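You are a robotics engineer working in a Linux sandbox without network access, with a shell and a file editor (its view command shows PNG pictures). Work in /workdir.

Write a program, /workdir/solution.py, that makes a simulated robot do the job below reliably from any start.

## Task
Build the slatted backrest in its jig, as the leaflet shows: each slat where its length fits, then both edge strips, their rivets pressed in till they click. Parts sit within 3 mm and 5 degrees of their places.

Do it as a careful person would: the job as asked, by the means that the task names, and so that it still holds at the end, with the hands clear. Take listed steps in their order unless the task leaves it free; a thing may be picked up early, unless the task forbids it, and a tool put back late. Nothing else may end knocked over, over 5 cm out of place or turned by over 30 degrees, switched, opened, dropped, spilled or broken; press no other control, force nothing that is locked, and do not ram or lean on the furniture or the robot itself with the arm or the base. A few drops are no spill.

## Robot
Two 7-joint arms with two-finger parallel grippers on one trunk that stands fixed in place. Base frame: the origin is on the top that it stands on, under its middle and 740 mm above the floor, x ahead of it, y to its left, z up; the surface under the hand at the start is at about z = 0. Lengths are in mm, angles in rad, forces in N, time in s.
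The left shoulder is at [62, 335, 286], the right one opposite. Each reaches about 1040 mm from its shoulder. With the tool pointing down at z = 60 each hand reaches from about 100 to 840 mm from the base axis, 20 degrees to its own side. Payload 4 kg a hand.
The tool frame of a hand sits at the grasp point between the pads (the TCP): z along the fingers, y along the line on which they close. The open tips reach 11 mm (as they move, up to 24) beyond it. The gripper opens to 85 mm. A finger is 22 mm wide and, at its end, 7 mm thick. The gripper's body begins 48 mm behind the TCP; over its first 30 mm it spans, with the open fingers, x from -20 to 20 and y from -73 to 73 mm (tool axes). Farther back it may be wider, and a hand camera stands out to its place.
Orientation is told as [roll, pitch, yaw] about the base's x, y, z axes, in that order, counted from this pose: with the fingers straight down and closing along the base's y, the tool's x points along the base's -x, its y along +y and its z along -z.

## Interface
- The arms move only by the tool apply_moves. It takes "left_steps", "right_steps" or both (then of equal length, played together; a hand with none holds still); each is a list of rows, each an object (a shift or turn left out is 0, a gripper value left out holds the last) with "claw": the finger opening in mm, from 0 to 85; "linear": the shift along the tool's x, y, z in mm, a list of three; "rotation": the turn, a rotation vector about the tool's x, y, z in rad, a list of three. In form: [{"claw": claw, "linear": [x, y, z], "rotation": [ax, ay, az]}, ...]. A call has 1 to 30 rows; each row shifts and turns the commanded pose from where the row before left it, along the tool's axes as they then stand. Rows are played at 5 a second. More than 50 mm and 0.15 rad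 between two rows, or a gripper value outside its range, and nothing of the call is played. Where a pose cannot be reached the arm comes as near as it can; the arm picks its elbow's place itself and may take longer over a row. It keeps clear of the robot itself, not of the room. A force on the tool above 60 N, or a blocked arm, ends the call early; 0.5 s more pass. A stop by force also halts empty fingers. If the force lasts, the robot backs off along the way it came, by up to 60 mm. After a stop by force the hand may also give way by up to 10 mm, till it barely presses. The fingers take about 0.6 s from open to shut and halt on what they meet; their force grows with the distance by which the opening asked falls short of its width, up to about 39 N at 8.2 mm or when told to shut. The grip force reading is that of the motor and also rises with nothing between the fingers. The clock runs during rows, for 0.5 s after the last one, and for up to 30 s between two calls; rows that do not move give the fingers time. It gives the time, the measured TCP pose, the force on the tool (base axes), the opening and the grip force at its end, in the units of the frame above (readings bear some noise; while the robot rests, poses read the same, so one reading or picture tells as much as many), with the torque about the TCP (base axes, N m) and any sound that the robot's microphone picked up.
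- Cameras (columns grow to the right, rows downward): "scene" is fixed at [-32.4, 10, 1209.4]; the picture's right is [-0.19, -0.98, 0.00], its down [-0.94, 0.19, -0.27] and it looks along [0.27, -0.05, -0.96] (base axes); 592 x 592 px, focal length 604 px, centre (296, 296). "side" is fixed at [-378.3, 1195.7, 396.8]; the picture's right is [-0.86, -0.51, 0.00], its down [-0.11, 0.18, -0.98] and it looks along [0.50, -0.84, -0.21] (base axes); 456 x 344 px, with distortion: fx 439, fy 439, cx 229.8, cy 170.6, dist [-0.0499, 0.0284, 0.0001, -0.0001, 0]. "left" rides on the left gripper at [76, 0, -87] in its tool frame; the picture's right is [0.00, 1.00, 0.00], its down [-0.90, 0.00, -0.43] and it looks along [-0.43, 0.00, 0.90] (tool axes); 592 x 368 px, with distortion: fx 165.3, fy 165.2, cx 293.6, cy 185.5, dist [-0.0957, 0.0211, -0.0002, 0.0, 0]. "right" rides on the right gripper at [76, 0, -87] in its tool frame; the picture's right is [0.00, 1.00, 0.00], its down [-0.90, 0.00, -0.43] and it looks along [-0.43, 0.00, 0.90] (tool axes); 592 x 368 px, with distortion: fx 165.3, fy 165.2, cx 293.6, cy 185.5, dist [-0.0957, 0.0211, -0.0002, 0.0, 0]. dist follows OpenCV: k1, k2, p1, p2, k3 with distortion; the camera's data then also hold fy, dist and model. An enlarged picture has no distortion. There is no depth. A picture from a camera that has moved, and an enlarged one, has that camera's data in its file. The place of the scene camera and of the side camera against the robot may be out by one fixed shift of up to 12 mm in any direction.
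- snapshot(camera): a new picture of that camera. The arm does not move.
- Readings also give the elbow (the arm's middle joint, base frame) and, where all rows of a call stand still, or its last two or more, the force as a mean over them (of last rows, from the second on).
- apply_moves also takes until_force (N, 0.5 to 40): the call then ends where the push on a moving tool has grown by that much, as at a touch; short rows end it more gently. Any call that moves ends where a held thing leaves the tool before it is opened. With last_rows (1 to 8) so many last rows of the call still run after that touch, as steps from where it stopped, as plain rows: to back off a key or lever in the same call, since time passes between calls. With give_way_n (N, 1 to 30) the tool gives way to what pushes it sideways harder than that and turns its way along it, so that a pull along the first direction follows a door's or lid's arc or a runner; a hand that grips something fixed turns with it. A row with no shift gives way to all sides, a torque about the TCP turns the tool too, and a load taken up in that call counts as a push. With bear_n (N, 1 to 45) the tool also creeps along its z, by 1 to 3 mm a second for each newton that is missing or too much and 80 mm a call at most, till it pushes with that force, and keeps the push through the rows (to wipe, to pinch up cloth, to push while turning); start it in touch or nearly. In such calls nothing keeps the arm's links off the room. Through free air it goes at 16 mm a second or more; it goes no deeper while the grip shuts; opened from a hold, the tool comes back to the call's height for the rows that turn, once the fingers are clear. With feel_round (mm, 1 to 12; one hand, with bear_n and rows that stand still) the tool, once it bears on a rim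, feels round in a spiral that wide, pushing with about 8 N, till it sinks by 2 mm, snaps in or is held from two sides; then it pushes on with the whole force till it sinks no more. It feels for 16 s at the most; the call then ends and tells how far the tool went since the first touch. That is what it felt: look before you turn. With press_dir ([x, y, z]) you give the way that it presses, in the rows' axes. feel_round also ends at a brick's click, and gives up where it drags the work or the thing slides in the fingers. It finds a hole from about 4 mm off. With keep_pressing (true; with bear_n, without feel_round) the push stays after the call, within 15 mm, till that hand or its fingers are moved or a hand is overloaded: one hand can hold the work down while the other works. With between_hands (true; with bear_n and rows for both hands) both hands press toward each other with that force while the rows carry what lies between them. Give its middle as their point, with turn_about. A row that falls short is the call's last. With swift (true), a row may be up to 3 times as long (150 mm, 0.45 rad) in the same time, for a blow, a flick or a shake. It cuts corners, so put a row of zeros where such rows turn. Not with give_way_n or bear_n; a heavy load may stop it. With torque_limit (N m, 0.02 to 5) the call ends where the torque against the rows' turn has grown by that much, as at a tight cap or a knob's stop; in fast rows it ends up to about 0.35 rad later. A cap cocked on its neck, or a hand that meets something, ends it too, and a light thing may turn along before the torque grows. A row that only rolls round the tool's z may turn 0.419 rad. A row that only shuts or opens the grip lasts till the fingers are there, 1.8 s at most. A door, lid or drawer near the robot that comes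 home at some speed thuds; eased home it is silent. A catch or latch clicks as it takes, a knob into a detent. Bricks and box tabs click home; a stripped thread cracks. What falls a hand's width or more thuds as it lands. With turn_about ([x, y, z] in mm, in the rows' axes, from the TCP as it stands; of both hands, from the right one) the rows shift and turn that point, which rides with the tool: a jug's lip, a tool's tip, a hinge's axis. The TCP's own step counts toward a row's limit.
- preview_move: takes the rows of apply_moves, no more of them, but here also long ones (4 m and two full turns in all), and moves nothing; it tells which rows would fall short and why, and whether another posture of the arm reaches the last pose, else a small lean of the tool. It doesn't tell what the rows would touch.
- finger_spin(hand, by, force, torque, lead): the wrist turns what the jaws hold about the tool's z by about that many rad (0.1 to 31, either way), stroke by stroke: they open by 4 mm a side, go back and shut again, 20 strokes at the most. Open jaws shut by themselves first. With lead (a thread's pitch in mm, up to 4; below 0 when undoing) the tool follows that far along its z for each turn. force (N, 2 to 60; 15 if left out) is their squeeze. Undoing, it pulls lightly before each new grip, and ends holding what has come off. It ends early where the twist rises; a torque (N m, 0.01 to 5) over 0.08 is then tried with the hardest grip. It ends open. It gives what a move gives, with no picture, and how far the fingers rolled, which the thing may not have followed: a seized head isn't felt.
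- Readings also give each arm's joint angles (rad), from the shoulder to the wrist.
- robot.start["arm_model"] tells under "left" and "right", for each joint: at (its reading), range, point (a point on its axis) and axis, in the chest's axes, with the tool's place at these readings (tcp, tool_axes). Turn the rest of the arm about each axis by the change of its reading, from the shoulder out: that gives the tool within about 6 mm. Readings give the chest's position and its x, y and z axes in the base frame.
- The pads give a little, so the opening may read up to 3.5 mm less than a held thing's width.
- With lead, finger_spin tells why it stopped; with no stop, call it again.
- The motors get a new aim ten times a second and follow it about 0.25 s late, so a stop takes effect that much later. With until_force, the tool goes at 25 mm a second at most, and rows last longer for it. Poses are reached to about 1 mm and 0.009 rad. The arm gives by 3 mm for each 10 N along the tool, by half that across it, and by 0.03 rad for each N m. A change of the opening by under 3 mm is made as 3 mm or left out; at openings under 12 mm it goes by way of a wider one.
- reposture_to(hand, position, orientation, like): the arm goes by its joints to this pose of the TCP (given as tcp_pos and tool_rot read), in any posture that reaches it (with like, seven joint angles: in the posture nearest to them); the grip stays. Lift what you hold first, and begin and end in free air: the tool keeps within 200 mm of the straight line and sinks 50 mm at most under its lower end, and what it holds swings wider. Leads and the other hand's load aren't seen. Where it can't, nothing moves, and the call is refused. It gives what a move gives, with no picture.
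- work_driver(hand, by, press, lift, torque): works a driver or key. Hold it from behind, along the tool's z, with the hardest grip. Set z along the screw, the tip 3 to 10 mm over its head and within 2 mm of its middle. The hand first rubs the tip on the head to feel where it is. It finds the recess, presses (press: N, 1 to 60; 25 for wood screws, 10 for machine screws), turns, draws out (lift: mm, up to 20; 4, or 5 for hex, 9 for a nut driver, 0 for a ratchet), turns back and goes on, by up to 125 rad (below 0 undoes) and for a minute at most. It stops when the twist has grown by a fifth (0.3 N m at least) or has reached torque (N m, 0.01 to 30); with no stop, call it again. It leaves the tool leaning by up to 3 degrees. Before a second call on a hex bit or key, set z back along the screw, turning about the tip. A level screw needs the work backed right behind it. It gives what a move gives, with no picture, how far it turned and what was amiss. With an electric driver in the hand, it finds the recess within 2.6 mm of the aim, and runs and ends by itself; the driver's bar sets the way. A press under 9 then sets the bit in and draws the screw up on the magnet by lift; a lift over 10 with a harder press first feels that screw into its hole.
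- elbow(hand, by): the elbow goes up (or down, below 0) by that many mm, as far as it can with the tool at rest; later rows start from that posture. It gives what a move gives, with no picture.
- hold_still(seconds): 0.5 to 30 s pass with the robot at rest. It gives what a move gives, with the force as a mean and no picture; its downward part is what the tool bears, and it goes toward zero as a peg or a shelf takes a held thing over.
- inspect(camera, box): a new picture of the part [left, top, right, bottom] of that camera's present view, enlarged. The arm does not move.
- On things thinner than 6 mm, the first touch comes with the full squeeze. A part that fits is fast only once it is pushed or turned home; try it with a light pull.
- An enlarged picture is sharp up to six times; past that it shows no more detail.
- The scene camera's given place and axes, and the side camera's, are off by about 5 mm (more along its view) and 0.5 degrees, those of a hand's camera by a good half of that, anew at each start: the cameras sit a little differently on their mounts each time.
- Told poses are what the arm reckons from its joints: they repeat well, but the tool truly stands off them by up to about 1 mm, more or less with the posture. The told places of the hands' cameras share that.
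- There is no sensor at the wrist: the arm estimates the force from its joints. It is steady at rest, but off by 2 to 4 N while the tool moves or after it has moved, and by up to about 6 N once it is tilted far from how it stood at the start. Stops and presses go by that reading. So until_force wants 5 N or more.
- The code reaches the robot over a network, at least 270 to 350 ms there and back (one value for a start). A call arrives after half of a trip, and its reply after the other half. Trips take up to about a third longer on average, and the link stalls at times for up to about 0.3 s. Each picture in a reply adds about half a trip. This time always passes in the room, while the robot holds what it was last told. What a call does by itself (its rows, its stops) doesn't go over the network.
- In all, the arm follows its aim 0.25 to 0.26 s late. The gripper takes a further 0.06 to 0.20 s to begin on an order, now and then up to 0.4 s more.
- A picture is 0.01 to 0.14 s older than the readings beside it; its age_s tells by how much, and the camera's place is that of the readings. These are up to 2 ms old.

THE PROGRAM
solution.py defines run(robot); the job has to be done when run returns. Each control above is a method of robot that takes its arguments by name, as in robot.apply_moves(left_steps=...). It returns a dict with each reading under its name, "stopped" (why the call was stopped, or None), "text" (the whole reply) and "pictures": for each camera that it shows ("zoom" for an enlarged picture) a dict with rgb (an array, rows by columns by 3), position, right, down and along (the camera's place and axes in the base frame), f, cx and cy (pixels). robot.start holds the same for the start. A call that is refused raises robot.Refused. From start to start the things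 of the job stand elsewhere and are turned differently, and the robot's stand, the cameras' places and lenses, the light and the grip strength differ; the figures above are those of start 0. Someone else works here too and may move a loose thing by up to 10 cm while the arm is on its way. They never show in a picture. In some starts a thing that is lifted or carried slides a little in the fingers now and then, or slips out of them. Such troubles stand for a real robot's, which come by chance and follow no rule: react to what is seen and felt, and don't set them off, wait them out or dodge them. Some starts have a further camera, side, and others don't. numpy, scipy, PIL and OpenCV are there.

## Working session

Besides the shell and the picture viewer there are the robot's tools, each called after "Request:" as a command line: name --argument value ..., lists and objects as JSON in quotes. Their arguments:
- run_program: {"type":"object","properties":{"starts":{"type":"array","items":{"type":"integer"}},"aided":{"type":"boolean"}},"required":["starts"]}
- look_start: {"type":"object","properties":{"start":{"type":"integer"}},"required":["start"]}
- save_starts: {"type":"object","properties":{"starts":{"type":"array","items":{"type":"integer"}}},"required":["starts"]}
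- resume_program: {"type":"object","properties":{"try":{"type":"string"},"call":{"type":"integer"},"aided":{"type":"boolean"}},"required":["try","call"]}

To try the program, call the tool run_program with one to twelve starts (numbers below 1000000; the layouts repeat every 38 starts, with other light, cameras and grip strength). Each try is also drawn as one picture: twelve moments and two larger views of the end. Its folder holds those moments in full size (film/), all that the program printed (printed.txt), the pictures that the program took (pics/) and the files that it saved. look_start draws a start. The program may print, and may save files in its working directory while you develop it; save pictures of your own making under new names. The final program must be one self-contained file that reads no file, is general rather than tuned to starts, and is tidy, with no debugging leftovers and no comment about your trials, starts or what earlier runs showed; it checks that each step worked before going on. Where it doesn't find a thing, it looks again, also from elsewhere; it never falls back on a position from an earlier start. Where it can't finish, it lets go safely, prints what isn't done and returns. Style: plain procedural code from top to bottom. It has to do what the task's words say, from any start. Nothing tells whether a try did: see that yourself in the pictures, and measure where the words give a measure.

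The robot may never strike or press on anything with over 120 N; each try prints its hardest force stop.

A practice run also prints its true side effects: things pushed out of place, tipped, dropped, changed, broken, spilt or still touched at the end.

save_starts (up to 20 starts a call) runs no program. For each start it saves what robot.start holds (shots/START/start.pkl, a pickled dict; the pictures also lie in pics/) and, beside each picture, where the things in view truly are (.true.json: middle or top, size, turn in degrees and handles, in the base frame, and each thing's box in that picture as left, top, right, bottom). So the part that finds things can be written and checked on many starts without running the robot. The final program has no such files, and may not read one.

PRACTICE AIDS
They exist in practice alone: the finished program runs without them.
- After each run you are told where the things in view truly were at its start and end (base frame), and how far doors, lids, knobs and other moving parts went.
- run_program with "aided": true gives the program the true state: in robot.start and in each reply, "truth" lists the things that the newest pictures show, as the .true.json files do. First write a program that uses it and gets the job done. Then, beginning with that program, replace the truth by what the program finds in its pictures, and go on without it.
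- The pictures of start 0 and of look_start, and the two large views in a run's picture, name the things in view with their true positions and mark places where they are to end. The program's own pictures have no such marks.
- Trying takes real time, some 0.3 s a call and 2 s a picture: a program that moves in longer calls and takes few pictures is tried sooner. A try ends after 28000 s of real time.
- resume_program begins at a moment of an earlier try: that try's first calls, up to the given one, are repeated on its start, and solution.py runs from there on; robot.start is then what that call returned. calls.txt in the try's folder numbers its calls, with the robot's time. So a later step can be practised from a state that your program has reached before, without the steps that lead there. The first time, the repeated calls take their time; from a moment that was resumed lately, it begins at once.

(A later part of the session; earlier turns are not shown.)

```bash
cd /workdir; cat src/d_find.py
```

```text
# ---------------------------------------------------------------------------------- looking round

def cheapest(options, judge):
    """The option with the least sum of its own cost and the judge's; the judge's None rules it out."""
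    best, least = None, np.inf
    for option in sorted(options, key=lambda option: option.cost):
        if option.cost >= least:
            break
        extra = judge(option, least - option.cost)
        if extra is not None and option.cost + extra < least:
            best = option
            best.total = least = option.cost + extra
    return best


def look(points, height, hands=HANDS, wish=lambda tool, eye: 0.0, showing=None):
    """Take a camera above some points and photograph them, or others. wish gives each pose a further cost."""
    points = np.atleast_2d(points)
    centre = points.mean(0)
    slants = [np.zeros(3)] + [size * towards(k * np.pi / 4) for size in (0.22, 0.45, 0.7) for k in range(8)]
    options = []
    for heading, lean in itertools.product(np.arange(16) * np.pi / 8, (0, 0.3, -0.3, 0.6, -0.6)):
        upright = tool_pose((0, 0, 0), heading, lean)
        for slant in slants:
            eye = centre + height * (UP + slant)
            x, y, z = ((points - eye) @ upright[:3, :3]).T
            if (x > -0.45 * z).all() and (x < 0.3 * z).all() and (abs(y) < 1.2 * z).all():
                tool = moved(upright, eye - upright[:3, :3] @ CAMERA_AT)
                cost = 3 * norm(slant) + 0.5 * abs(lean) + wish(tool, eye)
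                options += [SimpleNamespace(cost=cost, hand=hand, tool=tool) for hand in hands]
    heights = travel_map()

    def judge(option, allowed):
        arm, joints = job.arm[option.hand], posture(option.hand, option.tool)
        if joints is None:
            return None
        cost = strain(joints) + 0.3 * abs(joints - arm.joints).max() + setbacks_at(option.hand, option.tool)
        cloud = moving_cloud(option.hand, arm.opening, None)
        if cost < allowed and headroom(apply(option.tool, cloud), heights) > 3:
            return None if hover_over(option.hand, option.tool, cloud, heights) is None else cost
        return None

    for _ in range(3):
        view = cheapest(options, judge)
        if view is None:
            break
        try:
            travel(view.hand, view.tool)
            return photograph(view.hand, points if showing is None else showing)
        except Setback:
            job.setbacks.append(view)
    raise Setback("no camera gets a view there")


def setbacks_at(hand, tool):
    """A cost for poses like those at which something went wrong before."""
    return sum(2.5 for old in job.setbacks if old.hand == hand and norm(old.tool[:3, 3] - tool[:3, 3]) < 30
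               and norm(old.tool[:3, :3] - tool[:3, :3]) < 0.5)


def look_twice(points, height, showing=None):
    """Two pictures of some points from directions that differ enough to tell heights."""
    first = look(points, height, job.calibrated, showing=showing)
    before = first.told[:3, 3]
    second = look(points, height, [first.hand], lambda tool, eye: 30 * max(0, 0.42 - norm(eye - before) / height), showing)
    return [first, second]


def from_above(picture, image, z):
    """An image laid on a 4 mm grid of the map, as if all that it shows lay at the height z."""
    xs, ys = np.meshgrid(*(start + np.arange(0, size, 4) for start, size in zip(MAP_ORIGIN, MAP_SIZE)))
    return sample((image * picture.open).astype(np.float32), project(picture, np.dstack([xs, ys, np.full(xs.shape, z)])))


def map_room(pictures):
    """Mark as obstacles all places where neither table nor a known part has been seen."""
    for picture in pictures:
        seen = (from_above(picture, picture.colours["table"], 0) > 0.6).astype(np.uint8)
        job.table |= cv2.morphologyEx(seen, cv2.MORPH_OPEN, disc(2))
    job.table |= (part_heights(10)[::4, ::4] > 0).astype(np.uint8)
    labels, _ = ndimage.label(cv2.morphologyEx(job.table, cv2.MORPH_CLOSE, disc(4)))
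    sizes = np.bincount(labels.ravel())
    free = (labels > 0) & (sizes[labels] > 0.15 * sizes[1:].max())
    inside = [np.argwhere(free)[:, ::-1]] + [(place[:2] + ring(150, 16)[:, :2] - MAP_ORIGIN) / 4 for place in job.stands]
    inside = np.vstack(inside)
    inside = fill(np.zeros_like(job.table), np.vstack([inside, inside * [0, 1]])) > 0
    # Obstacles may lean back a little from their foot, as a leaflet on its stand does.
    depth = np.cumsum(~free, 1)
    depth -= np.maximum.accumulate(depth * free, 1)
    room = np.where(inside, np.where(free, TABLE, np.minimum(20 + 16 * depth, job.tops)), WALL).astype(np.float32)
    for place, radius in POSTS:
        fill(room, (ring(radius, 16)[:, :2] + place - MAP_ORIGIN) / 4, TALL)
    job.room, job.room_for_links = (cv2.resize(cv2.dilate(room, disc(margin / 4)), MAP_SIZE, interpolation=cv2.INTER_NEAREST)
                                    for margin in (8, LINK_RADIUS + 4))


def gauge_obstacles(point):
    """Look at a point from all sides. Obstacles near it end below the lines along which the table is seen."""
    near = fill(np.zeros_like(job.table), (ring(220, 16) + point - [*MAP_ORIGIN, 0])[:, :2] / 4)
    for side in ring(300, 8):
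        with contextlib.suppress(Setback):
            picture = look(point, 427, job.calibrated, lambda tool, eye: norm((eye - point - side)[:2]) / 25, point + ring(260, 8))
            clear = np.maximum(picture.colours["table"], 1 - uncovered(picture, job.loose))
            for z in (*range(20, 100, 8), 120, 160, 200):
                seen = cv2.morphologyEx(near & (from_above(picture, clear, z) > 0.6), cv2.MORPH_OPEN, disc(1))
                job.tops = np.minimum(job.tops, np.where(seen, z, TALL))
            map_room([picture])


def scan_table(x, height):
    """Pictures of the table in bands across the robot's reach, taken from about the line at x."""
    ys = MAP_ORIGIN[1] + np.flatnonzero((job.room[:, 400:900] < 0).any(1))
    low, high = np.clip((-900, 700) if job.frame is None else job.frame[1, 3] + np.array([-520, 440]),
                        ys.min() + 110, ys.max() - 110)
    pictures = []
    for y in np.linspace(low, high, 2 + int((high - low) / 195)):
        try:
            pictures.append(look([[x - 350, y, 0], [x + 350, y, 0]], height, [HANDS[int(y > 0)]]))
        except Setback:
            continue
        map_room(pictures[-1:])
    return pictures


# ------------------------------------------------------------------------ the frame and the cameras

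def find_frame(pictures):
    """Search the pictures for the grey trapezoid with the jig's wood inside it."""
    seen = np.maximum(sum(from_above(picture, 1, FRAME_HEIGHT) for picture in pictures), 1)
    grey = sum(from_above(p, p.colours["dark"] + p.colours["slat"], FRAME_HEIGHT) for p in pictures) / seen
    wood = sum(from_above(p, p.colours["wood"], FRAME_HEIGHT) for p in pictures) / seen
    matches = []
    for heading in np.radians(np.arange(0, 360, 3)):
        outer, inner, middle = (fill(np.zeros((121, 121), np.float32),
                                     60 + apply(pose(heading=heading), frame_outline(inset, 0))[:, :2] / 4)
                                for inset in (2, 24, 45))
        score = cv2.filter2D(grey, -1, (outer - inner) / (outer - inner).sum()) + cv2.filter2D(wood, -1, middle / middle.sum())
        _, best, _, place = cv2.minMaxLoc(score)
        matches.append((best, heading, place))
    score, heading, place = max(matches)
    guess = pose([*(MAP_ORIGIN + 4 * np.array(place)), FRAME_HEIGHT], heading)
    nearest = min(pictures, key=lambda picture: norm(picture.told[:3, 3] - guess[:3, 3]))
    return locate([nearest], FRAME, guess, (6, 6, 3, 1e-3, 1e-3, 0.03), 10).pose if score > 1.4 else None


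def calibrate(hand):
    """Measure how a hand's camera sits on its mount, from its pads and three views of the frame."""
    set_fingers(hand, 30)
    points = apply(job.frame, ring(25, 4))
    azimuth = heading_of(job.frame[:3, 3] - SHOULDER[hand])
    pictures = []
    for spin in sorted((-1.9, 0, 1.9), key=lambda spin: spin * np.sign(job.arm[hand].joints[6]), reverse=True):
        pictures.append(look(points, 250, [hand], lambda tool, eye: 2 * abs(wrap(heading_of(tool[:3, 0]) - azimuth + spin)),
                             apply(job.frame, frame_outline(0, 0))))
    close_up = photograph(hand, apply(job.arm[hand].tool, pad_shape(30).edges[:, :3]), 15)
    job.mount[hand], job.frame = fit_mount(pictures, close_up)
    job.jig[hand] = job.frame
    job.calibrated.append(hand)


def fit_mount(pictures, close_up):
    """The camera's true pose against its told one, and the frame's pose. Each view may be a little off."""
    level = pose([*job.frame[:2, 3], FRAME_HEIGHT + TABLE / 2], heading_of(job.frame[:3, 0]))

    def frame_at(changes):
        return level @ pose(changes[6:9], changes[9])

    def view(k):
        return lambda changes: (inv(moved(pictures[k].told, changes[10 + 3 * k:13 + 3 * k]) @ nudge(changes))
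                                @ frame_at(changes))

    sights = [(picture, FRAME, picture.open, view(k)) for k, picture in enumerate(pictures)]
    spread = [5, 5, 9] + [0.007] * 3 + [8, 8, 0.3, 0.02] + [0.3] * 9 + [0.04]
    changes, _, hits = fit_outlines(sights, spread, (16, 14, 12, 10, 8, 6, 4, 3, 2, 1.5, 1, 0.6))
    if hits.mean() < 0.55:
        raise Setback("the frame's outline does not fit the pictures")
    sights.append((close_up, pad_shape(close_up.opening), np.ones_like(close_up.open),
                   lambda changes: inv(close_up.told @ nudge(changes)) @ close_up.tool @ np.diag([1, 1 + changes[-1], 1, 1])))
    changes, _, _ = fit_outlines(sights, spread, (2.5, 2, 1.5, 1, 0.6, 0.6), changes)
    return nudge(changes), frame_at(changes)


def sight_frame(pictures, hidden_by):
    """Measure the frame anew within its play in the jig. Shadows look much like its lips, so several places are tried."""
    jig, fits = job.jig[pictures[0].hand], []
    for guess in [job.frame] + [moved(jig, shift) for shift in sorted(1.3 * box(range(-2, 3), range(-2, 3), [0]), key=norm)[:21]]:
        fit = locate(pictures, FRAME, guess, (1, 1, 0.5, 0.002, 0.002, 0.004), 1.2, hidden_by)
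        if norm(fit.pose[:2, 3] - jig[:2, 3]) < 4 and fit.share > 0.5:
            fits.append(fit)
            if fit.share > 0.88 and fit.hits >= max(other.hits for other in fits):
                break
    if not fits:
        return job.frame
    fit = max(fits, key=lambda fit: fit.hits * fit.share * np.exp(-sum(norm(fit.pose[:2, 3] - known[:2, 3]) ** 2
                                                                       for known in (jig, job.frame)) / 32))
    job.frame = pose([*fit.pose[:2, 3], job.frame[2, 3]], heading_of(fit.pose[:3, 0]))
    for seat in job.placed:
        seat.pose = job.frame @ seat.local
    return fit.pose


# --------------------------------------------------------------------------------- the loose parts

def patches(picture, mask, z, thinnest):
    """The whole patches of a mask that are thick enough, each as points at the height z."""
    scale = picture.f / (picture.told[2, 3] - z)
    labels, _ = ndimage.label(cv2.morphologyEx(mask, cv2.MORPH_OPEN, disc(max(1, thinnest / 2 * scale))))
    cut = set(labels[cv2.erode(picture.open, disc(2)) == 0])
    found = []
    for label in set(np.flatnonzero(np.bincount(labels.ravel()) > 35 * scale ** 2)) - cut - {0}:
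        points = ground_points(picture, np.argwhere(labels == label)[:, ::-1], z)
        centre, sides, angle = cv2.minAreaRect(points[:, :2].astype(np.float32))
        if job.room[cells(np.array(centre))] < WALL:
            found.append(SimpleNamespace(points=points, centre=np.r_[centre, z], length=max(sides), width=min(sides),
                                         heading=np.radians(angle + 90 * (sides[1] > sides[0]))))
    return found


def over_table(picture, mask, z):
    """The part of a mask that does not lie on obstacles."""
    mask = mask.copy()
    mask[mask > 0] = job.room[cells(ground_points(picture, np.argwhere(mask)[:, ::-1], z))] < 0
    return mask


def bar_colour(picture, shape):
    return picture.colours["blue" if shape is STRIP else "slat"]


def bar_patches(picture, shape):
    """The patches that have the size and colour of a bar like a shape."""
    z = min(shape.height, 15)
    mask = (bar_colour(picture, shape) > 0.5) & uncovered(picture, same_colour(shape, job.placed))
    return [patch for some in (mask, over_table(picture, mask, z)) for patch in patches(picture, some, z, 2)
            if 190 < patch.length < 340 and 6 < patch.width < 50]


def resting(shape, where, heights):
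    """A shape's pose raised or lowered till it stands on the map."""
    return moved(where, (TABLE / -2 - headroom(apply(where, shape.points), heights)) * UP)


def on_table(shape, where):
    return moved(where, (0.3 - apply(where, shape.points)[:, 2].min()) * UP)


def evidence(picture, shape, known):
    """Per pixel: 1 for a bar's colour that no known part explains, below 0 for other colours, else 0."""
    scale, own = picture.f / picture.told[2, 3], bar_colour(picture, shape)
    fresh = (own > 0.5) & picture.open
    for thing in same_colour(shape, known):
        fresh &= 1 - silhouette(picture, thing.shape.pieces, thing.pose, 0.6 + scale)
    too_wide = cv2.dilate(cv2.morphologyEx(fresh, cv2.MORPH_OPEN, disc(26 * scale)), disc(6 * scale))
    other = np.clip(1 - 2 * own, 0, 1) * (1 - 0.5 * picture.colours["dark"]) * picture.open
    return (over_table(picture, fresh & (1 - too_wide), 20) - other).astype(np.float32)


def coverage(picture, image, shape, poses):
    """For each of a bar's poses, the sum of an image over its silhouette; ones give about 1 from above."""
    points, normals, views = shape.skin[:, :3], shape.skin[:, 3:], view_of(picture) @ poses
    seen = points @ views[:, :3, :3].transpose(0, 2, 1) + views[:, None, :3, 3]
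    facing = -(points * normals).sum(1) - np.einsum("ni,nij->nj", views[:, :3, 3], views[:, :3, :3]) @ normals.T
    areas = np.maximum(facing, 0) / np.maximum(norm(seen, axis=2), 50)
    return 2.7 * (sample(image, pixels(picture, seen)) * areas).mean(1)


def hunt(pictures, shape, others):
    """Seek a bar that lies anyhow, even across others: breed poses till they cover the most evidence.

    Gives the best pose for each way up, best first, each with its score.
    """
    rng, heights = np.random.default_rng(0), np.maximum(heights_with(others), job.room)
    images = [evidence(picture, shape, others + job.placed) for picture in pictures]
    seeds = np.vstack([ground_points(picture, np.argwhere(image > 0)[:, ::-1], rng.uniform(5, 70, (image > 0).sum()))
                       for picture, image in zip(pictures, images)] + [job.frame[:3, 3]])

    def poses(rows):
        result = np.tile(np.eye(4), (len(rows), 1, 1))
        result[:, :3, :3], result[:, :3, 3] = Rotation.from_euler("ZYX", rows[:, 3:]).as_matrix(), rows[:, :3]
        return result @ pose((0, 0, -0.6 * shape.height))

    def scores(where):
        points = shape.skin[:, :3] @ where[:, :3, :3].transpose(0, 2, 1) + where[:, None, :3, 3]
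        halves = np.array_split(points[..., 2] - heights[cells(points)], 2, axis=1)
        unrest = sum(np.maximum(abs(half.min(1)) - 2.5, 0) for half in halves)
        return sum(coverage(*pair, shape, where) for pair in zip(pictures, images)) - np.minimum(0.015 * unrest, 0.6)

    found = []
    for roll in (0, np.pi / 2, np.pi, -np.pi / 2)[:2 if shape is STRIP else 4]:
        rows = np.c_[rng.choice(seeds, 8000), rng.uniform(0, np.pi, 8000), rng.normal([0, roll], 0.1, (8000, 2))]
        rows[:, :3] -= poses(rows)[:, :3, 0] * rng.uniform(-0.5, 0.5, (8000, 1)) * shape.length
        for size in np.geomspace(1, 0.03, 40):
            best = rows[np.argsort(-scores(poses(rows)))[:25]]
            parents, first, second = (rng.choice(best, 200) for _ in range(3))
            alike = norm((first - second)[:, :3], axis=1, keepdims=True) < 60
            children = parents + 0.6 * alike * (first - second) + size * rng.normal(0, [6, 6, 6, 0.05, 0.05, 0.15], (200, 6))
            children[:, 5] = np.clip(children[:, 5], roll - 0.6, roll + 0.6)
            rows = np.vstack([best, children])
        where = poses(best[:1])
        found.append(SimpleNamespace(shape=shape, pose=where[0], score=scores(where)[0], share=0.5, ends=0.0))
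    return sorted(found, key=lambda thing: -thing.score)


def missing_slats():
    return [slat for slat in SLATS if all(seat.shape is not slat for seat in job.placed)] or SLATS


def slat_of_length(length):
    return min(missing_slats(), key=lambda slat: abs(slat.length - length))


def is_sure(fit):
    return fit.share > 0.72 and fit.ends > 0.6


def quality(fit):
    return fit.share + 0.3 * fit.ends


def fit_slat(pictures, shape, guess, others):
    """Fit a slat and settle which one it is. If its ends are not clear, either end is held and each length tried."""
    def refit(slat, where):
        return locate(pictures, slat, where, (1, 1, 1, 0.02, 0.01, 0.01), 1.5, others)

    rough = locate(pictures, shape, guess, (6, 4, 4, 0.05, 0.05, 0.05, 0.05), 10, others)
    fit = refit(slat_of_length(shape.length * rough.stretch), rough.pose)
    if fit.share < 0.6 or fit.ends > 0.6:
        return fit
    return max((refit(slat, rough.pose @ pose((side * (slat.length - shape.length * rough.stretch) / 2, 0, 0)))
                for slat in missing_slats() for side in (-1, 1)), key=quality)


def fit_bar(pictures, shape, guesses, others):
    """The best fit of a bar among the guesses."""
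    fits, others = [], same_colour(shape, others)
    for guess in guesses:
        if shape is STRIP:
            fits.append(locate(pictures, shape, guess, (6, 4, 4, 0.05, 0.05, 0.05), 10, others))
        else:
            fits.append(fit_slat(pictures, shape, guess, others))
        if is_sure(fits[-1]):
            break
    fit = max(fits, key=quality)
    heading, pitch, roll = Rotation.from_matrix(fit.pose[:3, :3]).as_euler("ZYX")
    if abs(pitch) < 0.03 and abs(np.sin(2 * roll)) < 0.25 and apply(fit.pose, fit.shape.points)[:, 2].min() < 5:
        fit.pose = on_table(fit.shape, pose(fit.pose[:3, 3], heading, 0, round(2 * roll / np.pi) * np.pi / 2))
    return fit


def nearest_pictures(pictures, point):
    """The two pictures that show a point most nearly from above."""
    showing = [p for p in pictures if sample(p.open, project(p, point)[None, None], False)[0, 0]]
    showing = [picture for picture in showing if picture.hand in job.calibrated] or showing
    return sorted(showing, key=lambda picture: norm(picture.told[:2, 3] - point[:2]))[:2]


def lies_at(thing, centre, heading):
    """Whether a part lies about at a place and, if it is a bar, along a heading."""
    own = heading_of(thing.pose[:3, 0])
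    along, aside, _ = abs((centre - middle_of(thing)) @ pose(heading=own)[:3, :3])
    return along < 8 + 0.3 * thing.shape.length and aside < 13 and (thing.shape is RIVET or abs(np.sin(heading - own)) < 0.1)


def is_among(thing, things):
    return any(lies_at(other, middle_of(thing), heading_of(thing.pose[:3, 0])) for other in same_colour(thing.shape, things))


def heights_with(things):
    """The heights of the jig, the parts in their seats and the bars among some things."""
    known, job.loose = job.loose, [thing for thing in things if thing.shape is not RIVET]
    heights, job.loose = part_heights(0), known
    return heights


def nearest_first(pictures, find):
    """What is found in each of the pictures, in the order of the distance from its camera."""
    seen = [(norm(picture.told[:2, 3] - patch.centre[:2]), patch) for picture in pictures for patch in find(picture)]
    return [patch for _, patch in sorted(seen, key=lambda pair: pair[0])]


def find_parts(pictures):
    """Bring the list of loose parts up to date with some pictures."""
    unseen = [thing for thing in job.loose if not nearest_pictures(pictures, middle_of(thing))]
    known = [thing for thing in job.loose if thing.shape is not RIVET and is_sure(thing)]
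    found, heights = [], heights_with([])
    for kind in (SLATS[0], STRIP):
        for patch in nearest_first(pictures, lambda picture: bar_patches(picture, kind)):
            if not any(lies_at(thing, patch.centre, patch.heading) for thing in same_colour(kind, found) if is_sure(thing)):
                shape = STRIP if kind is STRIP else slat_of_length(patch.length)
                others = [thing for thing in found + known if is_sure(thing) and not lies_at(thing, patch.centre, patch.heading)]
                fit = fit_bar(nearest_pictures(pictures, patch.centre), shape,
                              [resting(shape, pose(patch.centre, patch.heading), heights)], others + job.placed)
                found += [fit] * int(fit.share > 0.5)
    for thing in known:
        showing = nearest_pictures(pictures, middle_of(thing))
        if showing and not is_among(thing, filter(is_sure, found)):
            found += [thing] * int(locate(showing, thing.shape, thing.pose, (1, 1, 1, 0.01, 0.01, 0.01), 2).share > 0.35)
    heights = heights_with(found)
    for patch in nearest_first(pictures, lambda picture: rivet_patches(picture, found + same_colour(RIVET, job.placed))):
        guess = resting(RIVET, pose(patch.centre - 5 * towards(patch.heading), patch.heading), heights)
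        found.append(SimpleNamespace(shape=RIVET, pose=guess, share=0.5 * patch.surround, ends=0.0))
    job.loose = []
    for thing in sorted(found + unseen, key=lambda thing: not is_sure(thing)):
        twin = thing.shape.colour == "slat" and is_sure(thing) and any(other.shape is thing.shape for other in job.loose)
        if not twin and not is_among(thing, job.loose + job.placed):
            job.loose.append(thing)


def middle_of(thing):
    return apply(thing.pose, (thing.shape.points.min(0) + thing.shape.points.max(0)) / 2)


def rivet_patches(picture, known):
    """Dark patches of a rivet's size that have table, wood or the backrest all round them."""
    scale = picture.f / (picture.told[2, 3] - 8)
    bars = [silhouette(picture, thing.shape.pieces, thing.pose) for thing in job.placed if thing.shape is not RIVET]
    frame = silhouette(picture, [np.vstack(FRAME.rails)] if bars else FRAME.rails, job.frame, 1 + 2 * scale)
    mask = 1 - frame + frame * cv2.erode(np.max([0 * frame] + bars, 0), disc(2 * scale))
    mask &= (picture.colours["dark"] > 0.5) & uncovered(picture, known)
    found = patches(picture, cv2.morphologyEx(mask, cv2.MORPH_CLOSE, disc(max(1, scale))), 8, 4.8)
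    backdrop = np.maximum(picture.colours["table"] + picture.colours["wood"], 0.7 * (frame | (1 - uncovered(picture, known))))
    for patch in found:
        patch.surround = sample(backdrop.astype(np.float32), project(picture, patch.centre + ring(22, 24))[None]).mean()
    return [patch for patch in found if 7 < patch.length < 38 and 5 < patch.width < 27 and patch.surround > 0.55
            and job.room[cells(patch.centre)] < TALL]


def forget(thing):
    job.loose = [other for other in job.loose if other is not thing]


def rivet_guesses(picture, near):
    """The poses at which a rivet's outline runs best along steps from dark to light and from grey to colour."""
    scale = picture.f / norm(picture.told[:3, 3] - near)
    slopes = 0
    for image, level in ((np.log(picture.rgb.mean(2) + 4), 0.06), (-picture.colours["grey"], 0.15)):
        slope = np.dstack(np.gradient(cv2.GaussianBlur(image, (0, 0), 0.7 * scale))[::-1]) * scale
        slopes += (slope / (norm(slope, axis=2, keepdims=True) + level)).astype(np.float32)
    shifts = scale * box(*[np.arange(-13, 13.1, 0.65)] * 2, [0])[:, None, :2]
    matches = []
    for heading, pitch in [*itertools.product(np.radians(np.arange(0, 360, 7.5)), (0.3, -0.05)), (0, -np.pi / 2)]:
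        where = pose(near, heading, pitch) @ pose((-3.5, 0, 0))
        _, places, normals, _ = visible_edges(picture, RIVET, view_of(picture) @ where, picture.open)
        if len(places) > 20:
            scores = (sample(slopes, places + shifts) * normals).sum((1, 2)) / (len(places) + 25)
            shift = ground_points(picture, project(picture, near) + shifts[scores.argmax()], near[2])[0] - near
            matches.append((scores.max(), where[:3, 3] + shift, heading, pitch))
    # One outline cannot tell a shank that slants down from one that slants up.
    matches = sorted(matches, key=lambda match: -match[0])[:3]
    return [pose(at, heading, slant) for _, at, heading, pitch in matches
            for slant in ((0.3, -0.05, -0.35) if pitch > -1 else (pitch, -pitch))]


def fit_in_hole(pictures, hole):
    """The best fit of a rivet that stands in a strip's hole, at any depth."""
    return max((locate(pictures, RIVET, pose(hole + height * UP, 0, np.pi / 2), (2, 1.2, 1.2, 1e-6, 0.12, 0.12), 4)
                for height in (5.5, 8.5, 11.5)), key=lambda fit: fit.share)


def fit_rivet(pictures, thing, heights):
    """The pose of a rivet that lies near its known place, on the table or on whatever else is there."""
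    eye = inv(view_of(pictures[0]))[:3, 3]
    fits = [locate(pictures, RIVET, thing.pose, (2, 2, 2, 1e-6, 0.15, 0.15), 4)]
    fits += [fit_in_hole(pictures, hole) for hole in apply(job.frame, HOLES + STRIP_THICK * UP)
             if norm((hole - thing.pose[:3, 3])[:2]) < 15]
    for guess in rivet_guesses(pictures[0], middle_of(thing)):
        lowest = apply(guess, RIVET.points)[:, 2].min()
        for level in np.unique(np.round(heights[cells(guess[:3, 3] + ring(4, 6))] / 3) * 3):
            ray = guess[:3, 3] - eye
            where = moved(guess, ray * (level - lowest) / ray[2])
            fits.append(locate(pictures, RIVET, where, (2, 2, 2, 1e-6, 0.15, 0.15), 3))
    fit = max(fits, key=lambda fit: fit.share)
    if apply(fit.pose, RIVET.points)[:, 2].min() < 3.5:
        height = on_table(RIVET, fit.pose)[2, 3]
        fit.pose[:3, 3] = ground_points(pictures[0], project(pictures[0], fit.pose[:3, 3]), height)[0]
    return fit


def greyness(picture, thing):
    mask = silhouette(picture, thing.shape.pieces, thing.pose)
    return (mask * np.maximum(picture.colours["grey"], picture.colours["dark"])).sum() / max(mask.sum(), 1)


def examine_rivet(thing, others):
    pictures = look_twice(middle_of(thing) + ring(22, 4), 190)
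    fit = fit_rivet(pictures, thing, heights_with(others))
    return fit if fit.share > 0.7 and greyness(pictures[0], fit) > 0.45 else None


def is_measured(fit):
    """Whether a part's pose is known well enough to take it with a narrow opening."""
    return fit.share > 0.6 and fit.ends > 0.4


def examine_bar(thing, others):
    """Fit a bar to pictures from above and from both its sides. If its outline is not clear, a rough pose has to do."""
    points, across = apply(thing.pose, thing.shape.points), towards(heading_of(thing.pose[:3, 0]) + np.pi / 2)
    pictures = []
    for side in (0, 0.45, -0.45):
        pictures.append(look(points, 270, [pictures[0].hand] if pictures else job.calibrated,
                             lambda tool, eye: 12 * abs((eye - middle_of(thing)) @ across / 270 - side),
                             (points[::8, None] + ring(35, 4)).reshape(-1, 3)))
    if norm((middle_of(thing) - job.frame[:3, 3])[:2]) < 150:
        sight_frame(pictures, job.placed + [thing])
    fit = fit_bar(pictures, thing.shape, [thing.pose], others + job.placed)
    if is_sure(fit):
        return fit
    rough = hunt(pictures, thing.shape, others)
    fit = max(fit, fit_bar(pictures, thing.shape, [guess.pose for guess in rough], others + job.placed), key=quality)
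    return fit if is_measured(fit) else rough[0] if rough[0].score > 0.35 else None


def examine(thing):
    """Measure from close by how a part lies, and which slat it is."""
    forget(thing)
    fit = (examine_rivet if thing.shape is RIVET else examine_bar)(thing, list(filter(is_sure, job.loose)))
    if fit is None:
        job.missed_at = middle_of(thing)
        job.blanks.append(middle_of(thing))
        raise Setback("the part does not lie where it was seen")
    job.loose = [other for other in job.loose if not is_among(other, [fit])] + [fit]
    return fit


def search(shape):
    """The loose parts that may be of a shape. If none is known, look where one was missed, then everywhere."""
    def candidates():
        return [thing for thing in job.loose
                if (thing.shape is shape or thing.shape.colour == shape.colour and not is_sure(thing))
                and (is_sure(thing) or all(norm(middle_of(thing) - blank) > 15 for blank in job.blanks))]

    def look_through(pictures):
        find_parts(pictures)
        if pictures and shape is not RIVET and not candidates():
            job.loose += [thing for thing in hunt(pictures, shape, job.loose)[:1] if thing.score > 0.25]

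    if job.missed_at is not None:
        near, job.missed_at = job.missed_at * [1, 1, 0], None
        with contextlib.suppress(Setback):
            look_through(look_twice(near + ring(30, 4), 400, ring(130 + shape.points[:, 0].max(), 8) + near))
    for x, height in ((330, 427), (220, 380), (440, 427)):
        if not candidates():
            look_through(scan_table(x, height))
            map_room([])
        if not candidates():
            job.blanks = []
    if not candidates():
        raise Setback("the part is nowhere to be seen")
    return candidates()
```

```bash
cd /workdir; cat src/e_grips.py
```

```text
# ---------------------------------------------------------------------------------- choosing grips

def seating_grips(thing):
    """Grips with which a part can go straight into its seat."""
    shape, grips = thing.shape, []
    if shape is RIVET:
        # The head sits at the finger tips, and the shank slants out of them toward the camera.
        axis = thing.pose[:3, 0]
        for slant, offset, spare in itertools.product(np.radians((24, 28, 32, 36, 40)), (0, 2, 4, 6), (11, 7, 4)):
            lean = np.arccos(np.clip(-axis[2], -1, 1)) - slant
            if lean < 1.1:
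                tool = tool_pose(thing.pose[:3, 3], heading_of(axis), lean) @ pose((offset, 0, 2.5 - tip_reach(shape.width)))
                cost = 0.3 * ((11 + offset) * np.sin(slant) - 4) + 4 * max(0, lean - 0.95)
                grips.append(SimpleNamespace(cost=cost + 3 / spare, tool=tool, opening=shape.width + spare))
    elif thing.pose[2, 2] > 0.9:
        # Only the thin finger tips fit between the slats, and beside a strip they come down on the rim.
        for side, lean, offset, less, spare in itertools.product((0, np.pi), (0, 0.15, -0.15, 0.3, -0.3),
                                                                 (12, 25, 0, 40, -15), (0, 1.5), (13, 8, 5)):
            if shape is STRIP:
                top, bite = STRIP_THICK, 5.5 - 11 * abs(lean) - less
            else:
                top = slat_top(shape.length, offset)
                bite = 6.5 - 8 * abs(lean - slat_top(shape.length, offset + 1) + top) - less
            if bite > 3.5:
                tips = thing.pose @ pose(heading=side) @ tool_pose((offset, 0, top - bite), 0, lean)
                cost = abs(offset - 12) / 20 + 5 * abs(lean) + less
                grips.append(SimpleNamespace(cost=cost + 3 / spare, tool=tips @ pose((0, 0, -tip_reach(shape.width))),
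                                             opening=shape.width + spare))
    return grips


def shifting_grips(thing):
    """Grips with which a part can at least be lifted and laid down elsewhere."""
    shape, along = thing.shape, heading_of(thing.pose[:3, 0])
    if shape is RIVET:
        # Best across its head; between the jig and the holder the fingers can only close along the gap.
        turns = np.r_[np.arange(16) * np.pi / 8, np.arange(4) * np.pi / 2 + heading_of(job.frame[:3, 0]) - along]
        lying = abs(thing.pose[2, 0]) < 0.8
        holds = [(lying * (1.5 * abs(np.sin(turn)) + abs(np.sin(2 * turn))), shape.points, turn) for turn in turns]
        offsets = np.arange(-9, 9.1, 1.5)
    else:
        # A slat on its back is taken near an end, so that its arch can be tipped onto the table.
        best = 0.33 * shape.length * (thing.pose[2, 2] < -0.5 and shape is not STRIP)
        holds = [(abs(abs(piece[:, 0].mean()) - best) / 20, piece, turn) for piece in shape.pieces[1::3] for turn in (0, np.pi)]
        offsets = (0, 5, -5)
    grips = []
    for cost, piece, turn in holds:
        points = apply(thing.pose, piece)
        across = points @ towards(along + turn + np.pi / 2)
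        contact = (points[across < across.min() + 1.5].mean(0) + points[across > across.max() - 1.5].mean(0)) / 2
        width = np.ptp(across)
        for lean, bite in itertools.product((0, 0.3, -0.3, 0.55, -0.55), (5.5, 3.5, 2, 0.8)):
            tool = tool_pose(contact, along + turn, lean) @ pose((0, 0, bite - tip_reach(width)))
            grips += [SimpleNamespace(cost=cost + abs(lean) + abs(offset) / 10 + 4 / bite + 3 / spare,
                                      tool=moved(tool, offset * tool[:3, 0]), opening=width + spare)
                      for offset in offsets for spare in (11, 7, 4)]
    return grips


def obstacles(skip=None):
    """Height maps for work close to things, each with the cost of being clear by no more than its margin."""
    return SimpleNamespace(near=[(cost, height_map(margin, skip)) for cost, margin in ((0, 4), (0.6, 2), (1.5, 1))],
                           travel=travel_map())


def pose_cost(hand, tool, opening, load, maps):
    """The cost of lowering a hand into a pose from above, or None if that cannot be done."""
    points = apply(tool, hand_cloud(round(opening), 2))
    if headroom(points, maps.near[-1][1]) <= 1.2 or (joints := posture(hand, tool)) is None:
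        return None
    if hover_over(hand, tool, moving_cloud(hand, opening, load), maps.travel) is None:
        return None
    tightness = next(cost for cost, heights in maps.near if headroom(points, heights) > 1.2)
    return tightness + strain(joints) + setbacks_at(hand, tool)


def best_seating(hand, load, seat, maps):
    """The best tool pose that has a held part over its seat; its goal is the part's pose in the frame."""
    options = []
    for turn in np.arange(24) * np.pi / 12 if seat.shape is RIVET else (0, np.pi):
        goal = pose(seat.local[:3, 3], turn) @ pose(-seat.local[:3, 3]) @ seat.local
        tool = job.frame @ moved(goal, (SHANK if seat.shape is RIVET else 14) * UP) @ inv(load.pose)
        # A rivet's tip shows best against the length of the strip.
        cost = 0.4 * (1 + np.sign(goal[0, 3]) * -np.cos(heading_of(job.frame[:3, :3].T @ tool[:3, 0]))) * (seat.shape is RIVET)
        options.append(SimpleNamespace(cost=cost, hand=hand, tool=tool, goal=goal))
    return cheapest(options, lambda option, allowed: pose_cost(hand, option.tool, load.shape.width, load, maps))


def best_grip(thing, grips, maps, seat=None):
    """The best of some grips for either hand, or None. With a seat, the hand must get there as well."""
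    def judge(grip, allowed):
        cost = pose_cost(grip.hand, grip.tool, grip.opening, None, maps)
        if cost is None or seat is None or cost >= allowed:
            return cost
        seating = best_seating(grip.hand, SimpleNamespace(shape=thing.shape, pose=inv(grip.tool) @ thing.pose), seat, maps)
        return None if seating is None else cost + seating.total

    return cheapest([SimpleNamespace(hand=hand, **vars(grip)) for grip in grips for hand in job.calibrated], judge)


# ----------------------------------------------------------------------------- taking and putting

def look_again(hand, thing):
    """Measure a part once more from right above it; gives the level move that it needs against its known pose."""
    if thing.shape is RIVET:
        picture = photograph(hand, thing.pose[:3, 3] + ring(25, 4))
        fit = locate([picture], RIVET, thing.pose, (1.5, 1.5, 1.5, 1e-6, 0.05, 0.05), 3)
        # One picture hardly tells the distance, but the rivet's height is known.
        fit.pose[:3, 3] = ground_points(picture, project(picture, fit.pose[:3, 3]), thing.pose[2, 3])[0]
    else:
        pictures = [photograph(hand, bar_end(thing.shape, thing.pose, side)) for side in (-1, 1)]
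        fit = locate(pictures, thing.shape, thing.pose, (2, 2, 0.7, 0.02, 0.005, 0.01), 4,
                     same_colour(thing.shape, job.placed + job.loose))
    if fit.share < 0.55 or fit.best_end < 0.3:
        raise Setback("the part does not lie where it was seen")
    turn = Rotation.from_matrix(fit.pose[:3, :3] @ thing.pose[:3, :3].T).as_rotvec()[2]
    return pose(fit.pose[:3, 3], turn) @ pose(-thing.pose[:3, 3])


def bar_end(shape, where, side):
    return apply(where, box(side * (shape.length / 2 + np.array([-35, 20])), (-24, 24), [0]))


def take(thing, grip):
    """Grip a part and lift it."""
    hand, arm = grip.hand, job.arm[grip.hand]
    job.attempt = grip
    lift_clear(hand)
    set_fingers(hand, grip.opening)
    travel(hand, hover_over(hand, grip.tool, moving_cloud(hand, grip.opening, None), travel_map()))
    job.missed_at = middle_of(thing)
    forget(thing)
    tool = look_again(hand, thing) @ grip.tool
    steer(hand, moved(tool, (arm.tool[2, 3] - tool[2, 3]) * UP))
    if lower(hand, arm.tool[2, 3] - tool[2, 3]):
        if arm.tool[2, 3] > tool[2, 3] + 2.5:
            raise Setback("the fingers came down on something")
        rise(hand, 2)  # The tips reach further as the fingers close.
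    note(job.robot.apply_moves(**{hand + "_steps": [{"claw": 0.0}]}))
    if arm.opening < 3.5 or arm.squeeze < 10:
        raise Setback("the fingers found nothing")
    arm.load = SimpleNamespace(shape=thing.shape, pose=inv(grip.tool) @ thing.pose, width=arm.opening)
    job.missed_at = None
    lift_clear(hand)


def release(hand, spare):
    """Open the fingers just enough; gives the part that they held, which counts as a loose one again."""
    arm = job.arm[hand]
    part = SimpleNamespace(shape=arm.load.shape, pose=arm.tool @ arm.load.pose, share=1.0, ends=0.0)
    arm.load = None
    job.loose.append(part)
    note(job.robot.apply_moves(**{hand + "_steps": [{"claw": float(arm.opening + spare)}, {}]}))
    return part


def attitudes(hand):
    """The best ways to hold the hand while it lays its part on the table, with the TCP over the origin.

    A slat on its side is tipped till it falls on its feet, and one on its back till it falls on its side.
    The last way, with no tipping, is for when the others cannot be reached.
    """
    arm, options = job.arm[hand], []
    shape, steps = arm.load.shape, 0 if arm.load.shape is RIVET else 52
    for lean, roll in itertools.product(np.arange(-12, 21) * 0.05, np.arange(-steps, steps + 1) * 0.025):
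        tool = pose(roll=roll) @ tool_pose((0, 0, 0), 0, lean)
        spare = 22 if abs(roll) > 0.6 and arm.opening < 12 else 5  # The arch needs room to swing down.
        part = tool @ arm.load.pose
        heights = apply(part, shape.points)[:, 2]
        height = 0.6 - min(apply(tool, hand_cloud(round(arm.opening + spare), 99))[:, 2].min(), heights.min() + 1)
        if shape is RIVET:
            askew = 5 * abs(np.arcsin(np.clip(-part[2, 0], -1, 1)) - RIVET_SLANT)
        else:
            askew = 3 * np.arccos(np.clip(abs(part[2, 2]) if shape is STRIP else part[2, 2], -1, 1))
        cost = askew + 0.1 * (heights.mean() + height) + 0.2 * (heights.min() + height) + 0.3 * abs(lean)
        back = unit(tool[:3, 2] * [1, 1, 0]) * -45 if abs(roll) > 0.6 else tool[:3, 2] * -30
        options.append(SimpleNamespace(cost=cost, roll=roll, spare=spare, back=back,
                                       tool=moved(tool, height * UP), part=moved(part, height * UP)))
    options.sort(key=lambda option: option.cost)
    plain = next(option for option in options[3:] if option.roll == 0)
    plain.cost += 10
    return options[:3] + [plain]


def set_down(hand):
    """Lay the part in the hand on a free spot, as well as can be for taking it again."""
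    arm, maps = job.arm[hand], obstacles()
    free, roomy = (np.maximum(part_heights(margin), job.room_for_links) <= TABLE for margin in (20, 45))
    shape, ways, options = arm.load.shape, attitudes(hand), []
    for spot in box(np.arange(165, 620, 35), SHOULDER[hand][1] + np.arange(-525, 526, 35), [0]):
        cost = (norm(spot[:2] - job.frame[:2, 3]) / 150 + norm(spot[:2] - arm.tool[:2, 3]) / 600
                + sum(1.5 for used in job.spots if norm(spot - used) < 60))
        if free[cells(spot)]:
            options += [SimpleNamespace(cost=cost + way.cost, hand=hand, way=way, place=pose(spot, heading))
                        for way in ways for heading in np.arange(12) * np.pi / 6]

    def judge(option, allowed):
        option.tool, option.back = option.place @ option.way.tool, option.place[:3, :3] @ option.way.back
        part, opening = option.place @ option.way.part, arm.opening + option.way.spare
        under = cells(apply(part, shape.points))
        cost = pose_cost(hand, option.tool, opening, arm.load, maps) if free[under].all() else None
        if cost is None or pose_cost(hand, moved(option.tool, option.back), opening, None, maps) is None:
            return None
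        cost += 0 if roomy[under].all() else 1.5
        for error in (0, -0.3, 0.3) if shape is RIVET else (0,):
            if cost < allowed:
                lying = SimpleNamespace(shape=shape, pose=on_table(shape, pose(
                    part[:3, 3], heading_of(part[:3, 0]) + error, RIVET_SLANT * (shape is RIVET))))
                grip = best_grip(lying, [g for g in seating_grips(lying) if g.opening > shape.width + 10 and g.cost < 2.4], maps)
                cost += 4 if grip is None else grip.total - grip.cost
        return cost

    job.attempt = spot = cheapest(options, judge)
    if spot is None:
        raise Setback("there is no free spot on the table")
    travel(hand, hover_over(hand, spot.tool, moving_cloud(hand, arm.opening, arm.load), maps.travel))
    lower(hand, arm.tool[2, 3] - spot.tool[2, 3])
    job.spots.append(spot.place[:3, 3])
    part = release(hand, spot.way.spare)
    if abs(spot.way.roll) > 0.3:
        job.missed_at = middle_of(part)
    slide(hand, moved(arm.aim, spot.back), 4)
    lift_clear(hand)
```

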